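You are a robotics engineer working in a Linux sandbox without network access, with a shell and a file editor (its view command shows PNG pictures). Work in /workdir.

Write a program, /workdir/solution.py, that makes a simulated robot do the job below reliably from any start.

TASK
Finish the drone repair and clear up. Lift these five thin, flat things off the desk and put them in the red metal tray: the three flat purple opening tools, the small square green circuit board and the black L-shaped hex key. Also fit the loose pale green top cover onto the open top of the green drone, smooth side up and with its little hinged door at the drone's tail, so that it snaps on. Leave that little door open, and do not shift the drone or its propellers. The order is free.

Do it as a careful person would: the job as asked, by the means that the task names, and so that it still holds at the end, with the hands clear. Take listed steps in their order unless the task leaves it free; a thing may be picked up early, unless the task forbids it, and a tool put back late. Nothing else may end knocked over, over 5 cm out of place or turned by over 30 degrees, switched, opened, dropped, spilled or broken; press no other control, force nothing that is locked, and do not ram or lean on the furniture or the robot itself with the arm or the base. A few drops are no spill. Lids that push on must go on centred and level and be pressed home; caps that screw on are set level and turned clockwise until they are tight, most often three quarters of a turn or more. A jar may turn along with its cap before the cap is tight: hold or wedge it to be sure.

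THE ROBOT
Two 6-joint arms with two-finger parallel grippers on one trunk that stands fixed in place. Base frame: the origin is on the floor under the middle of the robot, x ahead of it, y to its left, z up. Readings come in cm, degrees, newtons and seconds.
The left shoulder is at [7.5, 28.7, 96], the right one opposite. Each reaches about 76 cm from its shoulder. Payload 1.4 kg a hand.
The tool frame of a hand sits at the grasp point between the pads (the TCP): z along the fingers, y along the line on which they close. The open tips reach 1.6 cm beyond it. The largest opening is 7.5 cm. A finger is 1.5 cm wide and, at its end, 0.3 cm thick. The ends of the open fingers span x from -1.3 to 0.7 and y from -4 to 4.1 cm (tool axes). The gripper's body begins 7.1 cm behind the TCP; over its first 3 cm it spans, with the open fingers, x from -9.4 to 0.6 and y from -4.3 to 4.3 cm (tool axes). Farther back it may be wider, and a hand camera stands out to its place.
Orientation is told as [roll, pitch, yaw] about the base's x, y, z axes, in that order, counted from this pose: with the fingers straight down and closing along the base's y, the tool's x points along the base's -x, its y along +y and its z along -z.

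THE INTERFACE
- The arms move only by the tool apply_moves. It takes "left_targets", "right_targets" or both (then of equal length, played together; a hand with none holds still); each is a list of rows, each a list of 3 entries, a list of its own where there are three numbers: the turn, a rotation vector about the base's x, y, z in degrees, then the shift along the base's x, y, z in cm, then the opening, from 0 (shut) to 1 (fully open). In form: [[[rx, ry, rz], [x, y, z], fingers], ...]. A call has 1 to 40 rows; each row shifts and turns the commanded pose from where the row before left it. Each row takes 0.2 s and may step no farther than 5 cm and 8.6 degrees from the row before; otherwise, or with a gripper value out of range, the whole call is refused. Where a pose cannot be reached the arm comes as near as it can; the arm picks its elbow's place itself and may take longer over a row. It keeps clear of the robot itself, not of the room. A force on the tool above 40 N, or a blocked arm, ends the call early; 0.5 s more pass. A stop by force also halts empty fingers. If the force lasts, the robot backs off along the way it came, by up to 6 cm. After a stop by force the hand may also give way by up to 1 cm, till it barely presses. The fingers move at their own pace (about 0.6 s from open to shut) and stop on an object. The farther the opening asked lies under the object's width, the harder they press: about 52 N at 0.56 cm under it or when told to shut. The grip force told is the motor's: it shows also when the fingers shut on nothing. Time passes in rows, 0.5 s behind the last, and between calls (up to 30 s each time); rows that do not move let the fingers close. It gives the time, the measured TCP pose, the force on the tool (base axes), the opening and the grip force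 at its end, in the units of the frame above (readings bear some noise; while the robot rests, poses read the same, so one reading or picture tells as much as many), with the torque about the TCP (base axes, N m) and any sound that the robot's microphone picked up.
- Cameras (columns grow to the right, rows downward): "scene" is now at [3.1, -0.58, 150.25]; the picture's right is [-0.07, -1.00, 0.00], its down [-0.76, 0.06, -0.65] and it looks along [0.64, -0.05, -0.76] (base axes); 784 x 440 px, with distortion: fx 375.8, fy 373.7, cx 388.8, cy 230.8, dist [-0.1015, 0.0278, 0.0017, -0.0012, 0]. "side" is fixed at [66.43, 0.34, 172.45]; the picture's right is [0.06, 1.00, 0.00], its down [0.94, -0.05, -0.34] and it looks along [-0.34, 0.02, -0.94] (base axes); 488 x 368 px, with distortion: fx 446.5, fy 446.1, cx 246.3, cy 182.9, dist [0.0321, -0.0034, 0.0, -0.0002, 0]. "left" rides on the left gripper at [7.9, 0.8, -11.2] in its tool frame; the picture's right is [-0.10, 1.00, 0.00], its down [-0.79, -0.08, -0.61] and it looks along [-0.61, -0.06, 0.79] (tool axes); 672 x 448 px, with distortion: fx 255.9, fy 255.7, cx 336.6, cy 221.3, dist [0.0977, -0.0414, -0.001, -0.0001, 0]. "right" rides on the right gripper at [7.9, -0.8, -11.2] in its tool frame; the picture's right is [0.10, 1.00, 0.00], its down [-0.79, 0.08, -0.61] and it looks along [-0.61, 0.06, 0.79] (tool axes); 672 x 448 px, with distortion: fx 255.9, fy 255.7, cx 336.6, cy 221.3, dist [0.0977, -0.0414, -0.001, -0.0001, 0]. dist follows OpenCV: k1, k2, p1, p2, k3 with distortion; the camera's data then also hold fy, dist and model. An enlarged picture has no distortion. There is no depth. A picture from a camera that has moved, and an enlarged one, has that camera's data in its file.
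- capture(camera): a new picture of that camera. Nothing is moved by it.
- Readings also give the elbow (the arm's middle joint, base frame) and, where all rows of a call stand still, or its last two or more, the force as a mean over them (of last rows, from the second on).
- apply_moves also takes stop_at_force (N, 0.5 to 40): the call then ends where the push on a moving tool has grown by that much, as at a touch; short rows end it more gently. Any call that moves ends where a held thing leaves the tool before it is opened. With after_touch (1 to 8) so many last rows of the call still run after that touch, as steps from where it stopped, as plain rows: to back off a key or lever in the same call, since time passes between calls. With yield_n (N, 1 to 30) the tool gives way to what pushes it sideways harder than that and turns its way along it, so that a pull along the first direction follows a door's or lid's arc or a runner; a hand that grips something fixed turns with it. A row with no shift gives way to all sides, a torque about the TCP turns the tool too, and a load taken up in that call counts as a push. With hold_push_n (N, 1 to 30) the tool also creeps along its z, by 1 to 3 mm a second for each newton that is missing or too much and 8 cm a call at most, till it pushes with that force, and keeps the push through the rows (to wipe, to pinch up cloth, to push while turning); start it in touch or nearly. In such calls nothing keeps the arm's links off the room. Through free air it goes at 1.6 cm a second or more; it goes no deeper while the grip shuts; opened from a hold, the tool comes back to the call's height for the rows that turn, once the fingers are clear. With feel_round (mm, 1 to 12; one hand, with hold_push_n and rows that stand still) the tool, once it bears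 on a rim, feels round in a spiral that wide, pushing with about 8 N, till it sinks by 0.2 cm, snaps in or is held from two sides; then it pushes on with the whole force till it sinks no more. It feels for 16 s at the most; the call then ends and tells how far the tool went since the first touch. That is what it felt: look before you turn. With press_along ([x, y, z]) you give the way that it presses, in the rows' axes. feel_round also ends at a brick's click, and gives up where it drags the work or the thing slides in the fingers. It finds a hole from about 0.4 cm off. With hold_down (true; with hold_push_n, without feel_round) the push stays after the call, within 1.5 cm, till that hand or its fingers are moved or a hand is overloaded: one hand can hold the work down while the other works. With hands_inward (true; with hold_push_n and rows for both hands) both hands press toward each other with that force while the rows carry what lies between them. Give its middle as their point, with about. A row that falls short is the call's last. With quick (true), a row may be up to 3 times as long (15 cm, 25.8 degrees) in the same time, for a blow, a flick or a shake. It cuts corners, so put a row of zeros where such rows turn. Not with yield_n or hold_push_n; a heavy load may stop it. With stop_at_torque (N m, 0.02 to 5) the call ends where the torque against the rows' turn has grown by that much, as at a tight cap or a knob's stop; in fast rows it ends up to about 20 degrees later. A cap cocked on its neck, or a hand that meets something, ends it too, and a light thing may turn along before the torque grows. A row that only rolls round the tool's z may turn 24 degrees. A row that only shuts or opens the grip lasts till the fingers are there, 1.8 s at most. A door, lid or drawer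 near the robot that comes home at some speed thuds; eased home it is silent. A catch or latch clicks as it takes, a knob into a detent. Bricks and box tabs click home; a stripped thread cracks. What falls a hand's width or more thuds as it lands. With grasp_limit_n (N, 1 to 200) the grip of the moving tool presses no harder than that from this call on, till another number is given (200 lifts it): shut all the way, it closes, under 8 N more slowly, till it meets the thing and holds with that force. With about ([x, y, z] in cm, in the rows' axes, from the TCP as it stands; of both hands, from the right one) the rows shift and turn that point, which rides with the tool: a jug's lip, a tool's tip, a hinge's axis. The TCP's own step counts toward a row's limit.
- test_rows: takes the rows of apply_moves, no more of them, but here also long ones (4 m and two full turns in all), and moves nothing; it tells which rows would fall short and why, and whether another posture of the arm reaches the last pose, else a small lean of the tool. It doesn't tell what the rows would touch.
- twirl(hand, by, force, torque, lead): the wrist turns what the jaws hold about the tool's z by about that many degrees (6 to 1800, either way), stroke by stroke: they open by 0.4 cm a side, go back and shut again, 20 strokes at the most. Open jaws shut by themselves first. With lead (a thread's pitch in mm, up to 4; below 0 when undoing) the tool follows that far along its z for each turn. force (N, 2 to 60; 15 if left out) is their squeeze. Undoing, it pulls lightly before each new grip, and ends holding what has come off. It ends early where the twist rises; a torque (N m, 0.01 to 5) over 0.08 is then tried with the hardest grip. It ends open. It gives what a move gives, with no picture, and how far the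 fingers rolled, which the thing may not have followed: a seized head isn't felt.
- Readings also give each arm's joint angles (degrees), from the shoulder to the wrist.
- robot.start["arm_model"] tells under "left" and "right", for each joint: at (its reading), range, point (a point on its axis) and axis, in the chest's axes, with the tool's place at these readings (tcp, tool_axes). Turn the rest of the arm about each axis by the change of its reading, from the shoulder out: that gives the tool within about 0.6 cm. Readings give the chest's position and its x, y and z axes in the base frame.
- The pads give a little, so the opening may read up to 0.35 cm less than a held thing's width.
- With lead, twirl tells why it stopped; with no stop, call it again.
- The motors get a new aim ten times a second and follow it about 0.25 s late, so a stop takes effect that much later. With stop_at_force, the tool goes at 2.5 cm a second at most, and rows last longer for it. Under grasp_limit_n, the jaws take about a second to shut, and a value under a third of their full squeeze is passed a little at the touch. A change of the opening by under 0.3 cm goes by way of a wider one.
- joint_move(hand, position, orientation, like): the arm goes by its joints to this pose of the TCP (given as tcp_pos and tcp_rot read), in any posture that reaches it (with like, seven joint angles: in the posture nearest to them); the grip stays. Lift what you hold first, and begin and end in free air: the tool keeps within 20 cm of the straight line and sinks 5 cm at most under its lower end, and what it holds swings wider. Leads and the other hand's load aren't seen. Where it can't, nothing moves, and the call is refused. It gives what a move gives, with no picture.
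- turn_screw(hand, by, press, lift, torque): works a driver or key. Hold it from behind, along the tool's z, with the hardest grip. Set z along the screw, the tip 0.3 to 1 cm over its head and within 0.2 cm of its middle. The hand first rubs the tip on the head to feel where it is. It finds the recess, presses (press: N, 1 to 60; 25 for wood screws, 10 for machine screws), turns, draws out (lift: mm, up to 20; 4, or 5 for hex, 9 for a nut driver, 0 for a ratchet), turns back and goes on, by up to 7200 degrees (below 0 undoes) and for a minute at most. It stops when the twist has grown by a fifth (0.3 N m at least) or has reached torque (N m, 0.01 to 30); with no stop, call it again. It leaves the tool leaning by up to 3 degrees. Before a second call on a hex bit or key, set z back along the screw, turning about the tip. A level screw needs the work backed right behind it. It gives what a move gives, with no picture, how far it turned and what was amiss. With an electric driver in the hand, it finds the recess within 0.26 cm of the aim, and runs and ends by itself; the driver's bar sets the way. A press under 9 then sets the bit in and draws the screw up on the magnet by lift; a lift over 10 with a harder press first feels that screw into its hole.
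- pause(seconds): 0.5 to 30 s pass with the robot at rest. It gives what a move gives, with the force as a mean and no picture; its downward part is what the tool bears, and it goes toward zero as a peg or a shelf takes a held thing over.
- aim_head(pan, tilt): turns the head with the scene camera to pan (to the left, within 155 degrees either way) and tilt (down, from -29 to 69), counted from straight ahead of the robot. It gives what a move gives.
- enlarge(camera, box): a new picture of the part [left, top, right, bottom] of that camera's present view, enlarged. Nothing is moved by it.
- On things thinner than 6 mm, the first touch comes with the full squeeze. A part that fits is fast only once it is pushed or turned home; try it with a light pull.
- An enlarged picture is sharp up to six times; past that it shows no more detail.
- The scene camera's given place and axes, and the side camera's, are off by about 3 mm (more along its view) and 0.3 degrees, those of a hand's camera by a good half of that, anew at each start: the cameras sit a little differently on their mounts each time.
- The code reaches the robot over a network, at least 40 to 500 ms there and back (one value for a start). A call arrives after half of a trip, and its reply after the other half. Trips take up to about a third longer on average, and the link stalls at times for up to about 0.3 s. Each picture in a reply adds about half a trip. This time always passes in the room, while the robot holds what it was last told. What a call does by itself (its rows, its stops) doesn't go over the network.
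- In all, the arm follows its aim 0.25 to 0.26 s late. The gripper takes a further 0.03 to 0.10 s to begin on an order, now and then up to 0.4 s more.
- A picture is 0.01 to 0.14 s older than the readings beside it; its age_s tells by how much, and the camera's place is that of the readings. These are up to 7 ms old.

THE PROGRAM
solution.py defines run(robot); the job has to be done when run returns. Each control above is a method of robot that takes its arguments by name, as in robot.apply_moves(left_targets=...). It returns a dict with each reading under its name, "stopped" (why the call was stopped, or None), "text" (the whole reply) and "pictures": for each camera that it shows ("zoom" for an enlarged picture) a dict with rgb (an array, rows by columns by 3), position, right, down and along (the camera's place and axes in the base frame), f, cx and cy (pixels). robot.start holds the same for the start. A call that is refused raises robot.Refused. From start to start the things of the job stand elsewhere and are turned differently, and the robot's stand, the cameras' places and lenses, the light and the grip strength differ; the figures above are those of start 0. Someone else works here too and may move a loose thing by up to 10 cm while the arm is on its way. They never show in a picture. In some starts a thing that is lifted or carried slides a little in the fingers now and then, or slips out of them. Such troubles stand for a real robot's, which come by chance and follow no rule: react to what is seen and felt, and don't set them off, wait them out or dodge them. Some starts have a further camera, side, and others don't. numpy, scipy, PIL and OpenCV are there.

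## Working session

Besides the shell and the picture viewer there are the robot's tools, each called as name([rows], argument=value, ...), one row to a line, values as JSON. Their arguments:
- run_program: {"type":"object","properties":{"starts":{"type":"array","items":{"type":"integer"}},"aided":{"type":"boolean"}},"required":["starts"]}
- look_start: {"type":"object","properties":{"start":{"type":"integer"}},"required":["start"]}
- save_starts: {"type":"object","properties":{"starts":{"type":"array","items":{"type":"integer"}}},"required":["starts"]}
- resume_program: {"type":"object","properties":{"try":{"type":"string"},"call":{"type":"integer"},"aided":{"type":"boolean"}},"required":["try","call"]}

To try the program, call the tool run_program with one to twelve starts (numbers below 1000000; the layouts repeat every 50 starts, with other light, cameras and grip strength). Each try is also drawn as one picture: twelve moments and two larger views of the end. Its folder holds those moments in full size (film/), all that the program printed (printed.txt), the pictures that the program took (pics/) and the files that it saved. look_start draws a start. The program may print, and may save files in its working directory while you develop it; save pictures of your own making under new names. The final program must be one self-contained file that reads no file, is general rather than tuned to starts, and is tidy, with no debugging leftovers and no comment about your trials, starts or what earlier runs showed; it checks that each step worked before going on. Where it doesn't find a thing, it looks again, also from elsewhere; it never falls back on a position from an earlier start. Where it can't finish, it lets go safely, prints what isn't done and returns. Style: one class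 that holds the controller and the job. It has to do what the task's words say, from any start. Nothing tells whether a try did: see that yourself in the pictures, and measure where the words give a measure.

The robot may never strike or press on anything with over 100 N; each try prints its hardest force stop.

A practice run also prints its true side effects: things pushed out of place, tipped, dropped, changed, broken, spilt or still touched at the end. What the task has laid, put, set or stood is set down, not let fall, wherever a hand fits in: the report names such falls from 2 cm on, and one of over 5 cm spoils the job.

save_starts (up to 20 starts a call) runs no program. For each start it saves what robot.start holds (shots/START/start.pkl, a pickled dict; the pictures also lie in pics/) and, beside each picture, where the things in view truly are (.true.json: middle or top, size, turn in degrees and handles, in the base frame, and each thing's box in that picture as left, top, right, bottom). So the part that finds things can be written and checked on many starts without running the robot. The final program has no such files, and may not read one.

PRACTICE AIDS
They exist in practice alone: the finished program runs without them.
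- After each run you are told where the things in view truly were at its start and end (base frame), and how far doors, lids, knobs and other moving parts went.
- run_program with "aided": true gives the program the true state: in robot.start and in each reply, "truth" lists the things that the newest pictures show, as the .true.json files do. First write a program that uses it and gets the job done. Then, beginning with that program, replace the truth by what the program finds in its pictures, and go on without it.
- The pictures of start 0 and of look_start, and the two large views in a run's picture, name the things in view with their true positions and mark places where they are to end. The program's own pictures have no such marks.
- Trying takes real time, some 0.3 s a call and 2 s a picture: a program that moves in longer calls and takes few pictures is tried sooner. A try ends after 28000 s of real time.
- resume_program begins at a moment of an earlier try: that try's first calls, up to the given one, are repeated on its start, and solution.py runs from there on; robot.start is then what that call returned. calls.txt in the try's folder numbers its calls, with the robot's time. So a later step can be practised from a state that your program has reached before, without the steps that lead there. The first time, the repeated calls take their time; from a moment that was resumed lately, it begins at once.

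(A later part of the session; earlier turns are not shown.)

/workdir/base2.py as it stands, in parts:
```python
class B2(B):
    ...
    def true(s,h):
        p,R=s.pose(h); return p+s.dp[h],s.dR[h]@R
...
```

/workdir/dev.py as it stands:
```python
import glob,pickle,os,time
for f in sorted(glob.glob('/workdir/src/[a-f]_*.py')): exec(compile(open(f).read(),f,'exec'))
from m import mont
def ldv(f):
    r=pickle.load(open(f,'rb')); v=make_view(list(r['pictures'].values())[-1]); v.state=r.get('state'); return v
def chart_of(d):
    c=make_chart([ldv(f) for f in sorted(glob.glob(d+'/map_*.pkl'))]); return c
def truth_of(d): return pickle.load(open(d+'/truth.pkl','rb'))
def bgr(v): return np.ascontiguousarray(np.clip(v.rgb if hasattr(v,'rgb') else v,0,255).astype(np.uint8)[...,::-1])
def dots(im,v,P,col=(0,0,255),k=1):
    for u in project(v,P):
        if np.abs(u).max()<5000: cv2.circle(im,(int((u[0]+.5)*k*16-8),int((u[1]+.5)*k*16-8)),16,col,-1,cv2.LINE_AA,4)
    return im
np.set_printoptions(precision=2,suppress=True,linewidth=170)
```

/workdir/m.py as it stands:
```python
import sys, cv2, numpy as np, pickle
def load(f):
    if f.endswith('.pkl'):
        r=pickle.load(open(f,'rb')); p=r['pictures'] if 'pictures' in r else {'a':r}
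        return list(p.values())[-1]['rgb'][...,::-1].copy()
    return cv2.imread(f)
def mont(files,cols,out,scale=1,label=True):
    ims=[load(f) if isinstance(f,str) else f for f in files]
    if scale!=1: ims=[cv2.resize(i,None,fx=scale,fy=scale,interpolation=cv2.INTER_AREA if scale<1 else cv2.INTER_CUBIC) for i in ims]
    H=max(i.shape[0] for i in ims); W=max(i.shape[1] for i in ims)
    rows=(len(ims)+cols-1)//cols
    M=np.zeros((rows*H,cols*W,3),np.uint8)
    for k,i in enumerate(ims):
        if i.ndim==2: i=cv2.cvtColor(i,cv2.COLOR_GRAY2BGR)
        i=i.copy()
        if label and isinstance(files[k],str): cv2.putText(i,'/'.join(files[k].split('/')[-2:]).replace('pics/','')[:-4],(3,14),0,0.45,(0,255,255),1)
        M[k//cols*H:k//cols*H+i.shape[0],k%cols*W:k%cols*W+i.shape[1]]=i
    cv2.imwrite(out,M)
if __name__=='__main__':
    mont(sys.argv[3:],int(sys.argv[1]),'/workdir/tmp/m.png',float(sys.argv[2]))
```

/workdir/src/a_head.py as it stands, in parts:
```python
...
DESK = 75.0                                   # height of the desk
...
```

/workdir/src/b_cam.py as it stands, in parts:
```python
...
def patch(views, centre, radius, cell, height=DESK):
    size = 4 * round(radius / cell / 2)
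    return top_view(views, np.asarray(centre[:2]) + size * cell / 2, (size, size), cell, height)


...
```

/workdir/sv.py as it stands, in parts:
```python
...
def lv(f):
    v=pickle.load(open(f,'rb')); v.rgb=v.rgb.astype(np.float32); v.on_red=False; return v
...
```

```bash
cd /workdir && sed -n 1,300p src/g_job.py
```

```text
# ---------------------------------------------------------------- the job

PLAY = np.array([0.23, 0.8, 0.45, 0.27, 0.26, 0.33])       # how far friction lets each joint trail
PARK = {"left": pose((20, 47, 100), DOWN), "right": pose((20, -47, 100), DOWN)}
SEAT = pose((1.02, -0.08, 3.33), euler("xyz", (-1.2, -2.4, -0.2)))     # of the cover on the drone
PRESS = 1.3                                                # how far the fingertips aim below what they rest on
RELEASE = 0.8                                              # how much the fingers open to let go
TRIES = 6


class DroneRepair:
    """Drives the two arms and does the job. A step that fails raises RuntimeError and is tried anew."""

    def __init__(self, robot):
        self.robot = robot
        self.state = robot.start
        self.models = {hand: make_arm(robot.start, hand) for hand in PARK}     # as the readings have them
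        self.arms = dict(self.models)                          # as the cameras have them
        self.sightings = {hand: [] for hand in PARK}
        self.error = {hand: np.zeros(6) for hand in PARK}      # what the arms above leave unexplained
        self.lag = {hand: np.zeros(6) for hand in PARK}        # commanded less read joint angles
        self.gain = {}                                         # of the hands' cameras
        self.opening = {hand: FULL_OPENING for hand in PARK}
        self.held = None                                       # hand, name, width, and hold: its pose in the tool frame
        self.chart = self.edge = self.clutter = self.drone = self.tray = None
        self.loose = {}                                        # poses of the things still to move
        self.homes = {}                                        # where each last lay on the desk
        self.holds = {name: [] for name in THINGS}             # how each has been pinched so far
        self.stowed = {}                                       # poses in the tray's frame
        self.snapped = False                                   # the cover was heard to snap on
        self.seated = False                                    # and was seen in its place
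        self.failures = dict.fromkeys(THINGS, 0)

    def note(self, *a):
        pass

    # ------------------------------------------------------------ moving

    def ask(self, control, **arguments):
        reply = getattr(self.robot, control)(**arguments)
        for sound in re.findall("snap|pop", str(reply.get("heard"))):
            self.snapped = sound == "snap"
        return reply

    def reading(self, hand):
        return pose(self.state[hand + "_tcp_pos"], euler("xyz", self.state[hand + "_tcp_rot"]) @ DOWN)

    def joints(self, hand):
        model = self.models[hand]
        return solve(model, self.reading(hand), np.array(self.state[hand + "_joint angles"])[model.used], -30)[0][0]

    def tool(self, hand):
        return nudged(forward(self.arms[hand], self.joints(hand))[0][0], self.error[hand])

    def width(self, hand):
        return self.state[hand + "_grip_width"]

    def send(self, hand, poses, **options):
        """Shift the commanded pose by the steps between some poses."""
        rows = []
        for before, after in zip(poses, poses[1:]):
            step = difference(after, before)
            count = max(1, int(np.ceil(max(np.linalg.norm(step[:3]) / 4.9, np.linalg.norm(step[3:]) / 8.4))))
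            rows += [[(step[3:] / count).tolist(), (step[:3] / count).tolist(), self.opening[hand] / FULL_OPENING]] * count
        for first in range(0, len(rows), 40):
            self.state = self.ask("apply_moves", **{hand + "_targets": rows[first:first + 40]}, **options)
            if self.state["stopped"]:
                self.lag[hand] = np.zeros(6)
                if "left the tool" in self.state["stopped"]:
                    self.held = None
                raise RuntimeError(f"the {hand} arm {self.state['stopped']}")

    def follow(self, hand, path, touch=False):
        """Run through rows of joint angles, leading each joint by as much as it trails."""
        start, lag = self.joints(hand), self.lag[hand]
        commands, reached = [start + lag], start
        for joints in path:
            moving = np.abs(joints - reached) > 0.06
            lag = np.where(moving, np.sign(joints - reached) * PLAY, lag)
            reached = np.where(moving, joints, reached)
            commands.append(reached + lag)
        self.send(hand, forward(self.models[hand], np.array(commands))[0])
        end = self.joints(hand)
        trailing = commands[-1] - end
        free = np.where(np.abs(end - start) > 3 * PLAY, lag, trailing.clip(-1.3 * PLAY, 1.3 * PLAY))
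        self.lag[hand] = trailing if touch else free

    def route_to(self, hand, goal, pace):
        return route(self.arms[hand], self.joints(hand), nudged(goal, -self.error[hand]), pace)

    def line(self, hand, goal, pace=2.5, touch=False):
        self.follow(hand, self.route_to(hand, goal, pace), touch)

    def settle(self, hand, goal, tolerance=0.1):
        for _ in range(3):
            self.line(hand, goal, 1.0)
            if distance(goal, self.tool(hand)) < tolerance:
                break

    def lower(self, hand, goal, height):
        """Line up over a pose, then sink to a height above it."""
        above = raised(goal, max(self.tool(hand)[2, 3] - goal[2, 3], height))
        if np.linalg.norm(difference(above, self.tool(hand))) > 0.3:
            self.line(hand, above)
        self.settle(hand, raised(goal, height), 0.15)

    def rise(self, hand, height):
        self.line(hand, raised(self.tool(hand), height), 1.5)

    def travel(self, hand, goal):
        """Move to a pose, or as far above it as it takes to pass over all that is on the way."""
        self.park("left" if hand == "right" else "right")
        if not self.sightings[hand]:
            self.line(hand, raised(goal, DESK + 11 - goal[2, 3]), 3.5)
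            self.look(hand)
        points = gripper_points(self.width(hand), max(self.width(hand), self.opening[hand]))
        if self.held:
            points = np.r_[points, apply(self.held.hold, THINGS[self.held.name].body)]
        ceiling = np.maximum(ceilings(self.relief(), [1.1])[0], DESK + 1.5)
        tools = forward(self.arms[hand], self.route_to(hand, goal, 1.0))[0]
        places = carried([nudged(tool, self.error[hand]) for tool in tools], points)
        level = (tools[:, 2, 3] + self.error[hand][2] + (ceiling[cells_of(places)] - places[..., 2]).max(1)).max()
        if level > self.tool(hand)[2, 3] + 0.2:
            self.rise(hand, level - self.tool(hand)[2, 3])
        self.line(hand, raised(goal, max(0, level - goal[2, 3])), 2.5 if self.held else 3.5)

    def park(self, hand):
        if distance(PARK[hand], self.tool(hand)) > 8:
            if self.tool(hand)[2, 3] < DESK + 9:
                self.rise(hand, DESK + 9.5 - self.tool(hand)[2, 3])
            self.opening[hand] = FULL_OPENING
            self.line(hand, PARK[hand], 4)

    def grip(self, hand, opening, **options):
        self.opening[hand] = float(np.clip(opening, 0, FULL_OPENING))
        self.send(hand, [np.eye(4)] * 2, **options)

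    # ------------------------------------------------------------ looking

    def picture(self, camera):
        return make_view(self.ask("capture", camera=camera)["pictures"][camera])

    def survey(self):
        """Map the desk with the head camera."""
        for hand in PARK:
            self.park(hand)
        self.state = self.ask("aim_head", pan=0, tilt=58)
        whole, tiles = self.picture("scene"), []
        for span, middle in product(((25, 48), (46, 72)), (-41, -14, 14, 41)):
            pixels = project(whole, [(x, middle + side, DESK) for x in span for side in (-15, 15)])
            pixels = pixels.clip(0, whole.rgb.shape[1::-1])
            box = [int(value) for value in (*pixels.min(0), *pixels.max(0))]
            tiles.append(make_view(self.ask("enlarge", camera="scene", box=box)["pictures"]["zoom"]))
        self.chart = make_chart(tiles)
        self.edge, self.clutter = study_desk(self.chart)

    def look(self, hand):
        """Take a picture with a hand, and learn from it where the hand truly is."""
        for stride in (32, 20):
            view = self.picture(hand)
            mount = inverse(self.reading(hand)) @ view.pose
            view.pose = self.tool(hand) @ mount
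            found = locate(view, self.chart, stride)
            if found:
                view.pose, self.gain[hand] = found
                tool, joints = view.pose @ inverse(mount), self.joints(hand)
                self.sightings[hand].append((joints, tool))
                self.arms[hand] = calibrated(self.models[hand], self.sightings[hand])
                self.error[hand] = difference(tool, forward(self.arms[hand], joints)[0][0])
                break
            self.note('UNLOCATED', stride)
            self.state = self.ask("pause", seconds=1)
        if not self.sightings[hand]:
            raise RuntimeError(f"the {hand} camera does not recognise the desk")
        view.rgb *= self.gain[hand]
        return hiding(view, gripper_solids(self.tool(hand), self.width(hand)))

    def without_others(self, view, name):
        """The view with the other loose things blanked out, so that none is taken for this one."""
        return hiding(view, [apply(raised(place, height), THINGS[other].body * 1.05)
                             for other, place in self.loose.items() if other not in (name, "cover")
                             for height in (0, 0.4)])

    def spot(self, hand, name):
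        """Find a loose thing afresh with the hand that hovers over it. Gives how far off it was."""
        view, expected = self.without_others(self.look(hand), name), self.loose[name]
        place, score = fit_thing(name, view, expected)
        if score < 0.7:
            other = find_thing(name, outside_tray(view, self.tray), expected[:3, 3], 17, expected[2, 3] - DESK)
            place, score = other if other[1] > score + 0.1 else (place, score)
        self.note('spot', name, score, place)
        if score < 0.55:
            raise RuntimeError(f"the {name} is no longer where it was")
        self.loose[name] = place
        return np.linalg.norm(apply(place, THINGS[name].body) - apply(expected, THINGS[name].body), axis=1).max()

    def check_hold(self):
        """Look at the thing in the hand, and note how it lies in the fingers."""
        held = self.held
        view, tool = self.look(held.hand), self.tool(held.hand)
        if self.width(held.hand) < max(0.12, held.width - 0.7):
            raise RuntimeError(f"the {held.name} has slipped")
        place, score = fit_thing(held.name, view, tool @ held.hold)
        if score < 0.5:
            slips = [pose((along, 0, 0), euler("y", droop)) for along in (-0.8, 0, 0.8) for droop in (-10, 0, 10)]
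            fits = [fit_thing(held.name, view, tool @ slip @ held.hold) for slip in slips]
            place, score = better((place, score), *[fit for fit in fits if fit[1] > score + 0.2])
        self.note('hold', held.name, score, inverse(tool @ held.hold) @ place)
        if score > 0.4:
            held.hold = inverse(tool) @ place
        elif held.name == "cover":
            raise RuntimeError("the cover is not seen in the fingers")
        return view

    def missing(self):
        return [name for name in THINGS if name not in self.stowed and not (name == "cover" and self.seated)]

    def find_on_desk(self, name, view, centres, radius):
        """The best match for a thing outside the tray; the cover may also lie on the drone."""
        view = self.without_others(outside_tray(view, self.tray), name)
        if name == "cover":
            fit = find_cover(view, self.drone[:3, 3], 14, SEAT[2, 3]) if self.holds[name] else (None, 0)
        else:
            view, fit = hiding(view, [apply(self.drone, slab((-6, 7), (-3, 3), (1, 3.5), 2))]), (None, 0)
        for centre in centres:
            if fit[1] < 0.8:
                fit = better(fit, find_thing(name, view, centre, radius))
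        return fit

    def take_stock(self):
        """Find the tray, the drone and whatever is still to be moved."""
        self.survey()
        self.tray = self.renewed(self.tray, "tray", *find_tray(self.chart, (47, 0), 32))
        self.drone = self.renewed(self.drone, "drone", *find_drone(self.chart, (47, 15), 32))
        self.loose = {}
        areas = {name: [(49, 22), (49, -24)][::1 if name == "cover" else -1] for name in self.missing()}
        fits = {name: self.find_on_desk(name, self.chart, areas[name], 33) for name in areas}
        for name in sorted(fits, key=lambda name: -fits[name][1]):
            place, score = fits[name]
            if score > 0.55 and any(distance(flat_pose(*place[:2, 3], 0), flat_pose(*other[:2, 3], 0)) < 4
                                    for other in self.loose.values()):
                place, score = self.find_on_desk(name, self.chart, areas[name], 33)
            self.note('stock', name, score, place)
            if score > 0.55:
                self.loose[name] = place

    def renewed(self, known, name, place, score):
        self.note('stock', name, score, place)
        if score < 0.55 and known is None:
            raise RuntimeError(f"the {name} is not in sight")
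        return known if score < 0.55 else place

    def search(self, name):
        """Look with the hands for a thing that the head does not see: in the tray, then along the desk."""
        points = [self.tray[:3, 3]] + [np.array([47, y, DESK]) for y in (-20, 20, -38, 38)]
        for point, turn in product(points, (0, -70, 70)):
            hand = "right" if point[1] < 10 else "left"
            goal = nudged(over(self.arms[hand], point + (0, 0, 7)), np.r_[np.zeros(5), turn])
            if not solve(self.arms[hand], goal)[1][0]:
                continue
            self.opening[hand] = FULL_OPENING
            self.travel(hand, goal)
            view = self.look(hand)
            place, score = self.find_on_desk(name, view, [point], 18)
            self.note('search', name, score, place)
            if score > 0.6:
                self.loose[name] = place
                return
            if name != "cover" and self.seen_in_tray(name, view):
                return
        raise RuntimeError(f"the {name} is nowhere to be seen")

    def seen_in_tray(self, name, view, expected=None):
        """Whether the view shows a thing in the tray; if so, it counts as stowed."""
        view, level = inside_tray(view, self.tray), TRAY_FLOOR + self.pile().max() / 2
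        place, score = (None, 0) if expected is None else fit_thing(name, view, laid_flat(expected, DESK + level))
        if score < 0.5:
            place, score = better((place, score), find_thing(name, view, self.tray[:3, 3], 9, level))
        self.note('in tray', name, score, place if expected is None else inverse(expected) @ place)
        if score > (0.5 if expected is None else 0.35) and in_tray(self.tray, place[:3, 3]):
            self.stowed[name] = inverse(self.tray) @ place
        return name in self.stowed

    def relief(self, without=None, body=True):
        """The heights of all that stands on the desk."""
        things = [relief_of(apply(raised(place, THINGS[name].height), THINGS[name].body * (1, 1, 0.4)), 0.3)
                  for name, place in self.loose.items() if name != without]
        walls = relief_of(np.vstack(tray_walls(self.tray)), 0.2)
        return np.max([self.clutter, drone_relief(self.drone, body), walls, *things], 0)

    def pile(self):
        """The heights of what lies in the tray."""
        pile = np.zeros_like(self.clutter)
        for name, place in self.stowed.items():
            body = apply(self.tray @ place, THINGS[name].body)
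            body[:, 2] = DESK + pile[cells_of(body)].max() + THINGS[name].height
            pile = np.maximum(pile, relief_of(body, 0.4))
        return pile
```

```bash
cd /workdir && sed -n 300,570p src/g_job.py; cat xdbg.py; cat sm.py; cat t11.py; cat t18.py
```

```text
        return pile

    # ------------------------------------------------------------ picking up

    def pinches(self, hand, name):
        place = self.loose[name]
        levels = ceilings(self.relief(name, body=on_desk(place)))
        return pinch_options(name, place, self.arms[hand], levels, self.edge, self.holds[name])

    def plan_for_tray(self, hand, name):
        """The pinch that also lets the thing be laid in the tray most easily."""
        levels, pile, berths = ceilings(self.relief(name)), self.pile(), berths_in(self.tray, self.arms[hand])
        costs, best = {}, None
        for option in self.pinches(hand, name)[:40]:
            if best and option.cost + 0.9 > best.total:
                break
            if option.width not in costs:
                costs[option.width] = tightness(room(levels, berths, gripper_points(option.width, option.width + RELEASE)))
            usable = np.isfinite(costs[option.width])
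            cost, option.end = best_berth(name, inverse(option.tool) @ self.loose[name], berths[usable],
                                          costs[option.width][usable], self.tray, levels, pile)
            option.total = option.cost + cost
            if option.total < (best.total if best else np.inf):
                best = option
        return best

    def plan_for_drone(self, hand):
        """The pinch that also lets the cover be set on the drone most easily."""
        place, options = self.loose["cover"], self.pinches(hand, "cover")
        if not options or not on_desk(place):
            return options[0] if options else None
        if room(ceilings(self.relief("cover")), [place], THINGS["cover"].body)[0] < 0.4:
            return None
        levels, width = ceilings(self.relief("cover", body=False)), options[0].width
        ends = np.array([self.drone @ SEAT @ inverse(place) @ option.tool for option in options])
        costs = 2 * tightness(room(levels, ends, gripper_points(width, width + RELEASE))) + [option.cost for option in options]
        costs[~within_reach(self.arms[hand], ends)] = np.inf
        return changed(options[costs.argmin()], end=ends[costs.argmin()], total=costs.min()) if costs.min() < np.inf else None

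    def plan(self, name):
        """How to pinch a thing or, where it is hemmed in, how to slide it; with the nearer hand if that can."""
        place = self.loose[name]
        for hand in ("left", "right") if name == "cover" or place[1, 3] > 20 else ("right", "left"):
            plan = self.plan_for_drone(hand) if name == "cover" else self.plan_for_tray(hand, name)
            plan = plan or slide_option(name, place, self.arms[hand], self.relief(name), self.edge)
            if plan:
                self.note('plan', name, hand, plan)
                return changed(plan, hand=hand, hold=inverse(plan.tool) @ place)
        raise RuntimeError(f"there is no way to get at the {name}")

    def aim(self, name, plan):
        """The plan's tool pose, moved in the desk's plane to where the thing is now seen."""
        moved = self.loose[name] @ inverse(plan.tool @ plan.hold)
        goal = apply(moved, plan.tool[:3, 3] - (0, 0, TIP))
        return pose((*goal[:2], plan.tool[2, 3]), euler("z", yaw_of(moved)) @ plan.tool[:3, :3])

    def fetch(self, name):
        """Pick a thing up, first drawing it into the open if need be. Gives the plan that was used."""
        for _ in range(8):
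            plan = self.plan(name)
            hand = plan.hand
            self.opening[hand] = FULL_OPENING
            self.travel(hand, raised(plan.tool, HOVER))
            if self.spot(hand, name) > 0.8:
                continue
            self.grip(hand, plan.opening)
            self.lower(hand, self.aim(name, plan), 2.0)
            if self.spot(hand, name) > 0.8:
                self.rise(hand, HOVER - 2.0)
                continue
            goal = self.aim(name, plan)
            self.settle(hand, raised(goal, 1.0))
            self.line(hand, raised(goal, -PRESS if on_desk(self.loose[name]) else 0.1), 0.5, touch=True)
            if plan.shift is None:
                self.pinch(name, plan)
                return plan
            self.send(hand, [pose(share * plan.shift) for share in np.linspace(0, 1, 16)])
            self.loose[name] = pose(plan.shift) @ self.loose[name]
            self.rise(hand, HOVER)
            self.grip(hand, FULL_OPENING)
            self.spot(hand, name)
        raise RuntimeError(f"the {name} could not be brought within the fingers")

    def pinch(self, name, plan):
        hand = plan.hand
        self.holds[name].append(plan.hold)
        self.grip(hand, 0, grasp_limit_n=25)
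        self.note('shut', name, self.width(hand), self.tool(hand))
        if not max(0.12, plan.width - 0.7) < self.width(hand) < plan.width + 0.6:
            self.grip(hand, plan.opening)
            raise RuntimeError(f"the fingers missed the {name}")
        place = self.loose.pop(name)
        if on_desk(place):
            self.homes[name] = place
        self.held = SimpleNamespace(hand=hand, name=name, width=plan.width, hold=inverse(self.tool(hand)) @ place)
        self.check_hold()
        if place[0, 3] < self.edge + 4:                        # away from the desk's edge before it goes up
            self.travel(hand, pose((3, 0, 1.8)) @ self.tool(hand))
        self.rise(hand, max(0.5, plan.tool[2, 3] + HOVER - self.tool(hand)[2, 3]))
        self.check_hold()

    def release(self):
        hand, self.held = self.held.hand, None
        self.grip(hand, self.width(hand) + RELEASE)
        self.rise(hand, HOVER)
        self.grip(hand, FULL_OPENING)

    def put_back(self):
        """Lay the thing in the hand where it last lay on the desk."""
        hand, name = self.held.hand, self.held.name
        if self.width(hand) > 0.12 and name in self.homes and not (name == "cover" and self.snapped):
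            goal = self.homes[name] @ inverse(self.held.hold)
            self.travel(hand, raised(goal, 2))
            self.look(hand)
            self.lower(hand, goal, 0.2)
            self.loose[name] = self.homes[name]
        self.release()

    # ------------------------------------------------------------ the tray

    def stow(self, name):
        plan = self.fetch(name)
        hand = plan.hand
        self.travel(hand, raised(plan.end, HOVER - 0.4))
        self.check_tray()
        berths = berths_in(self.tray, self.arms[hand], heading_of(plan.end, 90) - 90 + np.array([-8, 0, 8]), 0.6)
        levels = ceilings(self.relief())
        costs = tightness(room(levels, berths, gripper_points(plan.width, plan.width + RELEASE)))
        cost, goal = best_berth(name, self.held.hold, berths, costs, self.tray, levels, self.pile())
        self.note('berth', cost, goal)
        if cost == np.inf:
            raise RuntimeError(f"the {name} does not fit into the tray as it is held")
        self.lower(hand, goal, 2.0)
        self.check_tray()
        self.lower(hand, goal, 0.2)
        place = self.tool(hand) @ self.held.hold
        self.release()
        if not self.seen_in_tray(name, self.look(hand), place):
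            raise RuntimeError(f"the {name} is not seen in the tray")

    def check_tray(self):
        tray, score = fit_tray(self.check_hold(), self.tray)
        self.note('tray', score, inverse(self.tray) @ tray)
        if score < 0.4:
            raise RuntimeError("the tray is no longer where it was")
        self.tray = tray

    # ------------------------------------------------------------ the cover

    def fit_cover(self):
        if not on_desk(self.loose["cover"]):
            if self.press_cover("left"):
                return
            self.fetch("cover")
            self.put_back()
        self.inspect_drone("left")
        hand, seat = self.fetch("cover").hand, self.drone @ SEAT
        self.travel(hand, raised(seat @ inverse(self.held.hold), 3))
        for height in (1.3, 0.7):
            view = self.check_hold()
            shown = arms_shown(hiding(view, [apply(self.tool(hand) @ self.held.hold, THINGS["cover"].body)]), self.drone)
            self.note('arms', shown)
            if shown < 0.4:
                raise RuntimeError("the drone is no longer where it was")
            self.lower(hand, seat @ inverse(self.held.hold), height)
        self.push_home(hand, seat @ inverse(self.held.hold), 0.4, 0.45)
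        self.release()
        if not self.press_cover(hand):
            raise RuntimeError("the cover has not snapped on")

    def inspect_drone(self, hand):
        self.opening[hand] = FULL_OPENING
        self.travel(hand, over(self.arms[hand], self.drone[:3, 3] + (0, 0, 9)))
        drone, score = fit_drone([self.look(hand)], self.drone, NEARLY_LEVEL)
        self.note('drone', score, drone)
        if score < 0.5:
            raise RuntimeError("the drone is no longer where it was")
        self.drone = drone

    def push_home(self, hand, goal, start, most):
        """Sink little by little until the cover snaps, or the hand is held up by so much."""
        for height in np.arange(start, -0.5 - most, -0.25):
            self.line(hand, raised(goal, height), 0.4, touch=True)
            self.note('down', height, self.snapped, difference(self.tool(hand), goal)[:3] @ self.drone[:3, :3])
            if self.snapped or self.tool(hand)[2, 3] - goal[2, 3] - height > most:
                break

    def press_cover(self, hand):
        """Whether the cover is fast in its seat; if it only lies there, it is first pressed from above."""
        seat = self.drone @ SEAT
        top = over(self.arms[hand], apply(seat, (-0.3, 0, 1.2)))
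        self.travel(hand, raised(top, HOVER - 1))
        offset = self.cover_offset(hand, seat)
        if offset < 0.8 and not self.snapped:
            self.grip(hand, 1.5)
            self.lower(hand, top, 0.6)
            self.push_home(hand, top, -0.1, 1.6)
            self.rise(hand, HOVER - 1)
            self.grip(hand, FULL_OPENING)
            offset = self.cover_offset(hand, seat)
        self.seated = self.snapped and offset < 1.0
        return self.seated

    def cover_offset(self, hand, seat):
        """How far the cover is seen to lie from its seat."""
        view, body = self.look(hand), THINGS["cover"].body
        place, score = better(*[fit_cover([view], seat @ pose((shift, 0, 0)), NEARLY_LEVEL) for shift in (0, -0.5, 0.5)])
        self.note('seated', score, self.snapped, inverse(seat) @ place)
        return np.linalg.norm(apply(place, body) - apply(seat, body), axis=1).mean() if score > 0.35 else np.inf

    # ------------------------------------------------------------ the whole job

    def next_thing(self):
        """Things that lie in the open come first, so that they make room for the others."""
        def difficulty(name):
            if name not in self.loose:
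                return self.failures[name], 3
            return self.failures[name], 2 if name == "cover" else int(not self.pinches("right", name))

        return min((name for name in self.missing() if self.failures[name] < TRIES), key=difficulty, default=None)

    def work(self):
        """Deal with one thing after another."""
        while name := self.next_thing():
            self.failures[name] += 1
            if name not in self.loose:
                self.failures[name] += 2
                self.search(name)
            if name == "cover":
                self.fit_cover()
            elif name in self.loose:
                self.stow(name)
            self.loose.pop(name, None)

    def clear_hands(self):
        """Let go safely of whatever is held, and take both hands out of the way."""
        for _ in range(3):
            try:
                if self.held:
                    self.put_back()
                for hand in PARK:
                    self.park(hand)
                return
            except (RuntimeError, self.robot.Refused) as setback:
                print("Setback:", setback)

    def run(self):
        for _ in range(3 * TRIES):
            try:
                self.take_stock()
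                self.work()
                break
            except (RuntimeError, self.robot.Refused) as setback:
                print("Setback:", setback)
                self.note('SETBACK', setback)
            finally:
                self.clear_hands()
        for name in self.missing():
            print(f"Not done: the {name} is not", "on the drone." if name == "cover" else "in the tray.")
        if not self.missing():
            print("Done: the five things are in the tray and the cover is on the drone.")


def run(robot):
    DroneRepair(robot).run()


import pickle, time
np.set_printoptions(precision=2,suppress=True,linewidth=170)
def pp(T): return ' '.join('%.2f'%x for x in T[:3,3])+' | '+' '.join('%.1f'%x for x in Rotation.from_matrix(T[:3,:3]).as_euler('xyz',degrees=True))
def tp(T):
    a=Rotation.from_matrix(T[:3,:3]@DOWN).as_euler('ZYX',degrees=True); return ' '.join('%.2f'%x for x in apply(T,(0,0,TIP)))+' h%.0f t%.0f s%.0f'%(a[0],-a[1],a[2])
def fmt(x):
    if isinstance(x,np.ndarray) and x.shape==(4,4): return '['+pp(x)+']'
    if isinstance(x,SimpleNamespace):
        if x.shift is not None: return 'SLIDE '+tp(x.tool)+' by '+str(x.shift)
        if not hasattr(x,'end'): return tp(x.tool)
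        return '%s op%.1f cost %.1f/%.1f -> %s'%(tp(x.tool),x.opening,x.cost,x.total,tp(x.end))
    if isinstance(x,(float,np.floating)): return '%.2f'%x
    return str(x)
class X(DroneRepair):
    n=0
    def save(s,name,v):
        w=SimpleNamespace(**{k:x for k,x in vars(v).items() if k!='grain'}); w.rgb=v.rgb.clip(0,255).astype(np.uint8); pickle.dump(w,open(name+'.v','wb'))
    def note(s,*a):
        with open('log.txt','a') as f: print('%4.0f L%02d'%(s.state['t'],s.n),*[fmt(x) for x in a],file=f)
    def survey(s):
        super().survey(); s.save('chart%02d'%s.n,s.chart)
    def look(s,h):
        before=s.tool(h); s.n+=1
        v=super().look(h); v.tool=s.tool(h); v.joints=s.joints(h); v.before=before; v.held=s.held and dict(vars(s.held)); v.tray=s.tray; v.drone=s.drone; v.loose=dict(s.loose); v.width=s.width(h); v.hand=h
        s.save('l%02d'%s.n,v); return v
    def send(s,h,*a,**k):
        try: super().send(h,*a,**k)
        finally:
            if s.state.get('heard') or s.state['stopped']: s.note('EVENT',s.state.get('heard'),s.state['stopped'],tp(s.tool(h)))
def run(robot):
    t=time.process_time(); s=X(robot); s.run(); print('snapped',s.snapped,'t',s.state['t'],'cpu %.0f'%(time.process_time()-t))
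import sys,glob,re
# summary of the logs of a run: only what is unusual
for d in sorted(glob.glob('runs/'+sys.argv[1]+'*'),key=lambda d:int(d.split('start')[1])):
    print('==',d); 
    try: L=open(d+'/log.txt').read().splitlines()
    except: continue
    for l in L:
        w=l.split(); k=w[2]; m=re.search(r' (-?\d\.\d\d)( \[| True| False|$)',l); sc=float(m.group(1)) if m else 1
        show= k in('SETBACK','UNLOCATED','search') or k=='EVENT' and 'snap' not in l or 'SLIDE' in l or k in('spot','stock','drone','tray','arms','seated') and sc<0.62 or k in('hold','in') and sc<0.42
        if len(sys.argv)>2 and re.search(sys.argv[2],l): show=True
        if show: print(re.sub(r'; the commanded.*one','',l)[:140])
import sys,time
exec(open('/workdir/solution.py').read())
from sv import lv
for i in sys.argv[1:]:
    st=pickle.load(open(f'/workdir/shots/{i}/start.pkl','rb'))
    s=X(SimpleNamespace(start=st)); s.note=lambda *a: print('  ',*[fmt(x) for x in a]) if a[0]=='plan' and (a[1]=='cover' or a[3].shift is not None or a[3].total>5 or a[2]=='left') else None
    def survey():
        s.chart=lv(f'/workdir/tmp/chart{i}.v'); s.chart.hidden=cv2.dilate(np.uint8(~s.chart.seen), np.ones((5, 5))); s.edge,s.clutter=study_desk(s.chart)
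    s.survey=survey
    t=time.time(); s.take_stock(); print(i,'stock %.1f s'%(time.time()-t),len(s.loose),'edge %.1f'%s.edge); t=time.time()
    while s.loose:
        name=s.next_thing(); s.failures[name]=9
        try:
            p=s.plan(name)
            if p.shift is not None:
                s.loose[name]=pose(p.shift)@s.loose[name]; p=s.plan(name)
            if p.shift is None and name!='cover': s.stowed[name]=inverse(s.tray)@p.end@p.hold
        except RuntimeError as e: print('  ',e)
        s.loose.pop(name)
    print('   plan %.1f s'%(time.time()-t))
# replay the fits of a thing on the saved looks of runs
from sv import *
import sys,re
name=sys.argv[1]
for d in sorted(sum([glob.glob('runs/'+a+'*') for a in sys.argv[2:]],[])):
    if not os.path.exists(d+'/log.txt'): continue
    out=[]
    for l in open(d+'/log.txt'):
        m=re.match(r' *\d+ L(\d+) (spot|hold|in tray) '+name+r' (-?[\d.]+)',l)
        if not m: continue
        v=lv(f'{d}/l{int(m[1]):02d}.v')
        if m[2]=='spot': G=v.loose[name]
        elif m[2]=='hold': G=v.tool@v.held['hold']
        else:
            P,q=find_thing(name,inside_tray(v,v.tray),v.tray[:3,3],9,0.4); out.append('T%s:%s>%.2f'%(m[1],m[3],q)); continue
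        P,q=fit_thing(name,v,G); out.append('%s%s:%s>%.2f(%.1f)'%(m[2][0],m[1],m[3],q,distance(P,G)))
    print(d[5:],' '.join(out))
```

```bash
cd /workdir && cat sv.py ed.py mk.sh; ls runs | tail -20; ls tmp | head -50; ls shots; nproc; free -g
```

```text
from dev import *
import sys
def lv(f):
    v=pickle.load(open(f,'rb')); v.rgb=v.rgb.astype(np.float32); v.on_red=False; return v
if __name__=='__main__':
    ims=[]
    for f in sys.argv[3:]:
        im=bgr(lv(f)); cv2.putText(im,os.path.basename(f),(3,14),0,0.5,(0,255,255)); ims.append(im)
    mont(ims,int(sys.argv[1]),'tmp/m.png',float(sys.argv[2]))
def sub(f,a,b):
    f='/workdir/src/'+[x for x in __import__('os').listdir('/workdir/src') if x.startswith(f+'_')][0]
    s=open(f).read(); assert s.count(a)==1,(f,a,s.count(a)); open(f,'w').write(s.replace(a,b))
cd /workdir; (cat src/[a-g]_*.py; [ -n "$1" ] && cat $1) > solution.py; python3 -m py_compile solution.py
012_start58
013_start2
014_start10
015_start8
016_start2
016_start8
017_start11
017_start6
018_start52
018_start61
019_start0
019_start1
019_start6
020_start1
021_start0
021_start1
021_start10
021_start2
021_start4
021_start6
c.png
chart0.v
chart1.v
chart10.v
chart11.v
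chart2.v
chart3.v
chart4.v
chart5.v
chart6.v
chart7.v
chart8.v
chart9.v
cnt
cov.pkl
drone_mvs.npz
keep.py
m.png
m2.png
o1.txt
o2.txt
prof
rim.pkl
side.png
src_019
x.py
0
1
10
11
12
13
14
15
16
17
18
19
2
20
21
22
23
24
25
26
27
28
29
3
30
31
32
33
34
35
36
37
38
39
4
5
6
7
8
9
2
               total        used        free      shared  buff/cache   available
Mem:               3           0           3           0           0           3
Swap:              0           0           0
```

```bash
cd /workdir && (time python3 t11.py 0 1 2 3 4 5 6 7 8 9 10 11) 2>&1 | cut -c1-170
```

```text
0 stock 17.1 s 6 edge 35.2
   plan case opener right 57.10 -8.74 75.23 h80 t30 s-3 op4.0 cost 3.2/5.6 -> 43.21 0.01 75.98 h0 t30 s0
   plan cover left 47.83 32.21 75.23 h-88 t30 s-0 op7.2 cost 2.4/6.4 -> 48.12 17.58 78.49 h-7 t33 s-1
   plan 14.7 s
1 stock 14.5 s 6 edge 29.8
   plan cover left SLIDE 42.54 36.56 76.30 h-88 t-0 s0 by [-1.04  5.91  0.  ]
   plan cover left 41.51 42.15 75.00 h92 t-0 s0 op7.2 cost 1.0/5.0 -> 44.04 13.62 78.26 h-13 t-3 s1
   plan 14.0 s
2 stock 16.2 s 6 edge 34.8
   plan board right 47.85 -41.06 75.06 h61 t10 s-0 op6.2 cost 1.1/6.9 -> 50.24 -2.72 77.02 h-15 t20 s0
   plan cover left 47.66 30.99 75.22 h-88 t30 s0 op7.2 cost 2.4/6.4 -> 41.30 13.28 78.48 h-3 t32 s-2
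   plan 10.9 s
3 stock 18.0 s 6 edge 30.1
   plan wedge right 41.05 -10.59 75.15 h-5 t20 s-0 op2.8 cost 2.8/5.7 -> 40.34 -0.56 76.50 h60 t30 s0
   plan pry tool right 45.90 -13.45 75.00 h10 t-0 s0 op2.5 cost 1.0/5.1 -> 39.07 -2.59 76.34 h105 t10 s-0
   plan case opener right 49.28 -24.21 75.00 h-27 t-0 s0 op4.0 cost 1.0/6.2 -> 39.87 -3.74 76.73 h150 t10 s0
   plan board right 45.74 -31.40 75.06 h-51 t10 s0 op6.2 cost 1.1/7.9 -> 39.58 -1.90 77.42 h0 t20 s0
   plan cover left 42.68 32.21 75.23 h-88 t30 s0 op7.2 cost 2.4/6.4 -> 41.88 11.80 78.48 h-13 t32 s-1
   plan 13.8 s
4 stock 18.7 s 6 edge 39.8
   plan hex key right 39.97 -18.53 75.06 h-85 t10 s-9 op2.3 cost 3.9/6.3 -> 53.15 -4.09 76.09 h30 t20 s0
   plan case opener right 56.88 -26.89 75.15 h75 t20 s0 op3.2 cost 2.8/5.3 -> 52.06 -3.19 75.85 h30 t20 s0
   plan board right 62.49 -26.95 75.22 h18 t30 s0 op6.6 cost 2.6/6.6 -> 53.88 -3.83 76.32 h75 t30 s0
   plan pry tool right SLIDE 60.55 -15.50 75.62 h12 t30 s0 by [-5.64 -2.05  0.  ]
   plan pry tool right 54.42 -17.11 75.12 h-78 t-15 s9 op2.5 cost 2.1/6.9 -> 51.60 -1.97 76.59 h-90 t-15 s0
   plan cover left SLIDE 52.99 31.49 76.45 h2 t20 s0 by [3.06 2.57 0.  ]
   plan cover left SLIDE 56.05 34.06 76.45 h2 t20 s0 by [-0.43  2.46  0.  ]
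   plan 11.8 s
5 stock 17.9 s 6 edge 34.8
   plan case opener right SLIDE 56.78 -16.37 75.55 h13 t20 s0 by [-1.92 -1.61  0.  ]
   plan case opener right 54.62 -18.82 75.06 h103 t10 s-3 op4.0 cost 2.1/6.2 -> 46.91 -2.46 76.52 h75 t10 s0
   plan cover left 47.59 31.06 75.00 h92 t-0 s0 op7.2 cost 1.0/5.0 -> 43.78 14.30 78.27 h-99 t-2 s1
   plan 13.6 s
6 stock 17.0 s 6 edge 39.5
   plan board right 51.25 -11.66 75.15 h-67 t20 s0 op6.2 cost 1.6/5.6 -> 52.47 4.16 76.73 h15 t30 s0
   plan case opener right SLIDE 61.70 -6.63 75.69 h-3 t40 s0 by [-8.46 -3.08  0.  ]
   plan case opener right 52.91 -9.40 75.22 h87 t30 s0 op4.0 cost 2.4/7.1 -> 56.25 4.77 77.20 h60 t40 s-0
   plan cover left SLIDE 52.25 36.79 76.30 h-88 t-0 s0 by [1.04 5.91 0.  ]
   plan cover left 53.29 42.70 75.06 h92 t10 s0 op7.2 cost 1.1/5.1 -> 52.62 18.92 78.31 h58 t8 s1
   plan 10.9 s
7 stock 15.4 s 6 edge 34.6
   plan board right 48.49 -39.11 75.06 h41 t10 s0 op6.2 cost 1.1/5.4 -> 53.10 -3.31 76.62 h15 t20 s0
   plan cover left SLIDE 47.10 31.11 76.30 h93 t-0 s0 by [6.89 5.79 0.  ]
   plan cover left 54.01 36.57 75.00 h93 t-0 s0 op7.2 cost 1.0/5.0 -> 42.75 12.30 78.26 h20 t-3 s1
   plan 13.1 s
8 stock 16.9 s 6 edge 34.9
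   plan board right 42.91 -44.94 75.00 h11 t-0 s0 op6.6 cost 1.2/5.7 -> 49.80 -7.31 76.50 h-90 t-0 s0
   plan cover left 47.66 26.11 75.00 h92 t-0 s0 op7.2 cost 1.0/5.0 -> 45.21 9.68 78.27 h74 t-2 s1
   plan 18.2 s
9 stock 25.0 s 6 edge 39.8
   plan case opener right 58.98 -20.46 75.15 h25 t20 s-0 op4.0 cost 1.6/5.5 -> 55.27 -0.75 76.84 h0 t30 s0
   plan board right 47.76 -38.07 75.15 h10 t20 s0 op6.2 cost 1.6/7.0 -> 55.26 0.52 77.13 h45 t30 s0
   plan cover left SLIDE 52.65 32.03 76.30 h-88 t-0 s0 by [-1.56  8.86  0.  ]
   plan cover left 51.09 40.83 75.23 h-88 t30 s0 op7.2 cost 2.4/6.4 -> 50.51 15.79 78.48 h-73 t32 s-1
   plan 11.7 s
10 stock 23.8 s 6 edge 29.7
   plan board right 35.19 -24.68 75.00 h52 t-0 s0 op6.2 cost 1.0/5.4 -> 42.52 3.15 76.50 h-75 t-0 s0
   plan wedge right SLIDE 40.88 -5.93 75.40 h-64 t-0 s0 by [-0.69 -3.94  0.  ]
   plan wedge right 39.59 -9.83 75.00 h-4 t-0 s0 op3.5 cost 1.2/6.5 -> 44.46 0.62 77.14 h30 t10 s0
   plan cover left 42.16 36.51 75.00 h93 t-0 s0 op7.2 cost 1.0/5.0 -> 43.82 19.44 78.27 h-80 t-2 s1
   plan 20.0 s
11 stock 23.8 s 6 edge 39.9
   plan case opener right 61.10 -28.58 75.23 h62 t30 s-3 op4.0 cost 3.2/6.0 -> 54.90 -7.68 75.98 h75 t30 s0
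   plan board right 51.15 -34.50 75.06 h-0 t10 s-0 op6.2 cost 1.1/6.8 -> 55.22 -8.06 76.58 h0 t20 s0
   plan cover left 52.75 26.14 75.22 h-88 t30 s-0 op7.2 cost 2.4/6.4 -> 47.68 8.17 78.49 h-7 t32 s-1
   plan 11.6 s

real	6m30.856s
user	6m16.018s
sys	0m6.153s
```

```bash
cd /workdir && cat dev.py; cat t17.py | head -40; ls runs/006_start0 runs/021_start0 | head -80; python3 - <<'E'
import pickle,json,glob
print(json.load(open(glob.glob('/workdir/shots/0/pics/*scene*.true.json')[0] if glob.glob('/workdir/shots/0/pics/*scene*.true.json') else glob.glob('/workdir/shots/0/*scene*.true.json')[0])))
E
```

```text
import glob,pickle,os,time
for f in sorted(glob.glob('/workdir/src/[a-f]_*.py')): exec(compile(open(f).read(),f,'exec'))
from m import mont
def ldv(f):
    r=pickle.load(open(f,'rb')); v=make_view(list(r['pictures'].values())[-1]); v.state=r.get('state'); return v
def chart_of(d):
    c=make_chart([ldv(f) for f in sorted(glob.glob(d+'/map_*.pkl'))]); return c
def truth_of(d): return pickle.load(open(d+'/truth.pkl','rb'))
def bgr(v): return np.ascontiguousarray(np.clip(v.rgb if hasattr(v,'rgb') else v,0,255).astype(np.uint8)[...,::-1])
def dots(im,v,P,col=(0,0,255),k=1):
    for u in project(v,P):
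        if np.abs(u).max()<5000: cv2.circle(im,(int((u[0]+.5)*k*16-8),int((u[1]+.5)*k*16-8)),16,col,-1,cv2.LINE_AA,4)
    return im
np.set_printoptions(precision=2,suppress=True,linewidth=170)
from sv import *
import sys
ims=[]
for a in sys.argv[1:]:
    run,n=a.split(':'); v=lv(glob.glob(f'runs/{run}/l{int(n):02d}.v')[0])
    c=lv(f'runs/{run}/chart00.v'); c.hidden=None; T,q=find_tray(c,(47,0),28); T,q=fit_tray(v,T)
    p=patch([v],T[:3,3],7,0.1,DESK+0.6)
    r,g,b=np.moveaxis(np.log(cv2.GaussianBlur(p.rgb,(0,0),1.0).clip(0)+5),-1,0)
    f=lambda x,lo,hi: cv2.applyColorMap(np.uint8(np.clip(np.round((x-lo)/(hi-lo)*10)/10,0,1)*255),cv2.COLORMAP_TURBO)
    ims+=[cv2.resize(x,None,fx=1.6,fy=1.6,interpolation=cv2.INTER_NEAREST) for x in (bgr(255*(p.rgb/255).clip(0,1)**0.6),f(g-r,-1.2,0.3),f(b-g,-0.5,0.5))]
    if n=='41': print(p.rgb[95:112:4,62:85:5].round().reshape(-1,3).T)
bar=cv2.applyColorMap(np.uint8(np.repeat(np.linspace(0,255,11),20))[None].repeat(224,0),cv2.COLORMAP_TURBO)
mont(ims,6,'tmp/m.png',1)
runs/006_start0:
M.npy
calls.txt
film
film.png
hcover.pkl
hdrone.pkl
htray.pkl
map_0_0.pkl
map_0_1.pkl
map_0_2.pkl
map_0_3.pkl
map_1_0.pkl
map_1_1.pkl
map_1_2.pkl
map_1_3.pkl
pics
printed.txt
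scene.pkl
solution.py
truth.pkl

runs/021_start0:
calls.txt
chart00.v
chart14.v
chart32.v
chart45.v
film
film.png
l01.v
l02.v
l03.v
l04.v
l05.v
l06.v
l07.v
l08.v
l09.v
l10.v
l11.v
l12.v
l13.v
l14.v
l15.v
l16.v
l17.v
l18.v
l19.v
l20.v
l21.v
l22.v
l23.v
l24.v
l25.v
l26.v
l27.v
l28.v
l29.v
l30.v
l31.v
l32.v
l33.v
l34.v
l35.v
l36.v
l37.v
l38.v
l39.v
l40.v
l41.v
l42.v
l43.v
l44.v
l45.v
l46.v
l47.v
l48.v
l49.v
l50.v
{'time_s': 0.0, 'things': [{'name': 'hex key', 'centre': [36.9, -18.6, 75.2], 'size': [9.5, 3.6, 0.5], 'yaw': -87.0, 'tilt': 0, 'foot_top_z': [75.0, 75.5], 'handles': [[35.3, -17.7, 75.2]], 'box': [439, 319, 481, 340]}, {'name': 'red battery tray', 'top': [42.5, -1.9, 75.2], 'size': [9.4, 11.8], 'yaw': -105.0}, {'name': 'wide opening wedge', 'centre': [43.7, -11.0, 75.2], 'size': [1.8, 8.6, 0.4], 'yaw': 90.0, 'tilt': 0, 'foot_top_z': [75.0, 75.4], 'box': [414, 289, 423, 322]}, {'name': 'pry tool', 'centre': [58.0, -19.9, 75.2], 'size': [1.6, 8.8, 0.5], 'yaw': 162.0, 'tilt': 0, 'foot_top_z': [75.0, 75.5]}, {'name': 'steel case opener', 'centre': [56.6, -10.1, 75.2], 'size': [2.3, 7.2, 0.4], 'yaw': -7.0, 'tilt': 0, 'foot_top_z': [75.0, 75.3], 'box': [395, 254, 425, 263]}, {'name': 'spare motor board', 'centre': [36.9, -28.7, 75.1], 'size': [4.4, 4.8, 0.3], 'yaw': -75.0, 'tilt': 0, 'foot_top_z': [75.0, 75.3], 'box': [490, 315, 519, 339]}, {'name': 'camera drone', 'centre': [48.0, 16.7, 77.0], 'size': [7.1, 14.0, 4.0], 'yaw': -100.0, 'tilt': 0, 'foot_top_z': [75.0, 79.0], 'box': [293, 320, 304, 324]}, {'name': 'rear right second propeller blade', 'centre': [37.6, 5.7, 78.0], 'moves': 'turns', 'axis': [0.0, 0.0, 1.0], 'pivot': [38.8, 8.2, 78.1], 'now': -3.7, 'shut_open': [0.0, 360.0], 'box': [342, 326, 356, 335]}, {'name': 'rear right motor', 'centre': [38.5, 8.9, 77.4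], 'moves': 'turns', 'axis': [0.0, 0.0, 1.0], 'pivot': [38.5, 8.9, 77.7], 'now': -0.1, 'shut_open': [0.0, 360.0]}, {'name': 'rear right first propeller blade', 'centre': [41.2, 8.4, 78.0], 'moves': 'turns', 'axis': [0.0, 0.0, 1.0], 'pivot': [38.5, 9.1, 78.1], 'now': 0.0, 'shut_open': [0.0, 360.0]}, {'name': 'rear right drone arm', 'centre': [40.0, 10.8, 76.5], 'handles': [[39.2, 10.0, 76.5]], 'moves': 'turns', 'axis': [0.0, 0.0, 1.0], 'pivot': [43.3, 14.6, 76.4], 'now': 0.0, 'shut_open': [0.0, 100.0], 'box': [311, 318, 327, 333]}, {'name': 'chipped propeller blade', 'centre': [39.2, 24.3, 78.1], 'moves': 'turns', 'axis': [0.0, 0.0, 1.0], 'pivot': [40.6, 26.6, 78.1], 'now': -0.0, 'shut_open': [0.0, 360.0]}, {'name': 'rear left first propeller blade', 'centre': [41.2, 24.2, 78.0], 'moves': 'turns', 'axis': [0.0, 0.0, 1.0], 'pivot': [41.4, 27.1, 78.1], 'now': 0.0, 'shut_open': [0.0, 360.0]}, {'name': 'red battery tray', 'centre': [42.5, -1.9, 76.7], 'size': [10.0, 12.4, 3.4], 'yaw': -105.0, 'tilt': 0, 'foot_top_z': [75.0, 78.4], 'box': [350, 278, 407, 342]}, {'name': 'rear left motor', 'centre': [40.8, 26.9, 77.4], 'moves': 'turns', 'axis': [0.0, 0.0, 1.0], 'pivot': [40.8, 26.9, 77.7], 'now': 0.0, 'shut_open': [0.0, 360.0]}, {'name': 'rear left drone arm', 'centre': [41.8, 24.8, 76.5], 'handles': [[41.4, 25.9, 76.5]], 'moves': 'turns', 'axis': [0.0, 0.0, -1.0], 'pivot': [43.8, 20.4, 76.4], 'now': 0.0, 'shut_open': [0.0, 100.0]}]}
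```

```bash
cd /workdir && cat > t19.py <<'E'
# key mask on charts: picture of the masks
from sv import *
ims=[]
for i in range(12):
    c=lv(f'tmp/chart{i}.v'); c.hidden=cv2.dilate(np.uint8(~c.seen), np.ones((5, 5)))
    tr=truth_of(f'runs/006_start{i}'); tr=tr['things'] if isinstance(tr,dict) else tr
    k=[t for t in tr if t['name']=='hex key']
    if not k: print(i,'no key'); continue
    p=patch([c],k[0]['centre'],6.4,0.1,DESK+0.3)
    r,g,b=np.moveaxis(np.log(cv2.GaussianBlur(p.rgb,(0,0),1.0).clip(0)+5),-1,0)
    thin = cv2.morphologyEx(b - r, cv2.MORPH_TOPHAT, np.ones((11, 11), np.uint8))
    blk = cv2.morphologyEx(r, cv2.MORPH_BLACKHAT, np.ones((11, 11), np.uint8))
    f=lambda x,lo,hi: cv2.applyColorMap(np.uint8(np.clip(np.round((x-lo)/(hi-lo)*10)/10,0,1)*255),cv2.COLORMAP_TURBO)
    ims+=[bgr(p),f(thin,0,0.5),f(blk,0,2.0)]
mont(ims,9,'tmp/m.png',1)
E
python3 t19.py
```

```text
Traceback (most recent call last):
  File "/workdir/t19.py", line 6, in <module>
    tr=truth_of(f'runs/006_start{i}'); tr=tr['things'] if isinstance(tr,dict) else tr
                                          ~~^^^^^^^^^^
KeyError: 'things'
```

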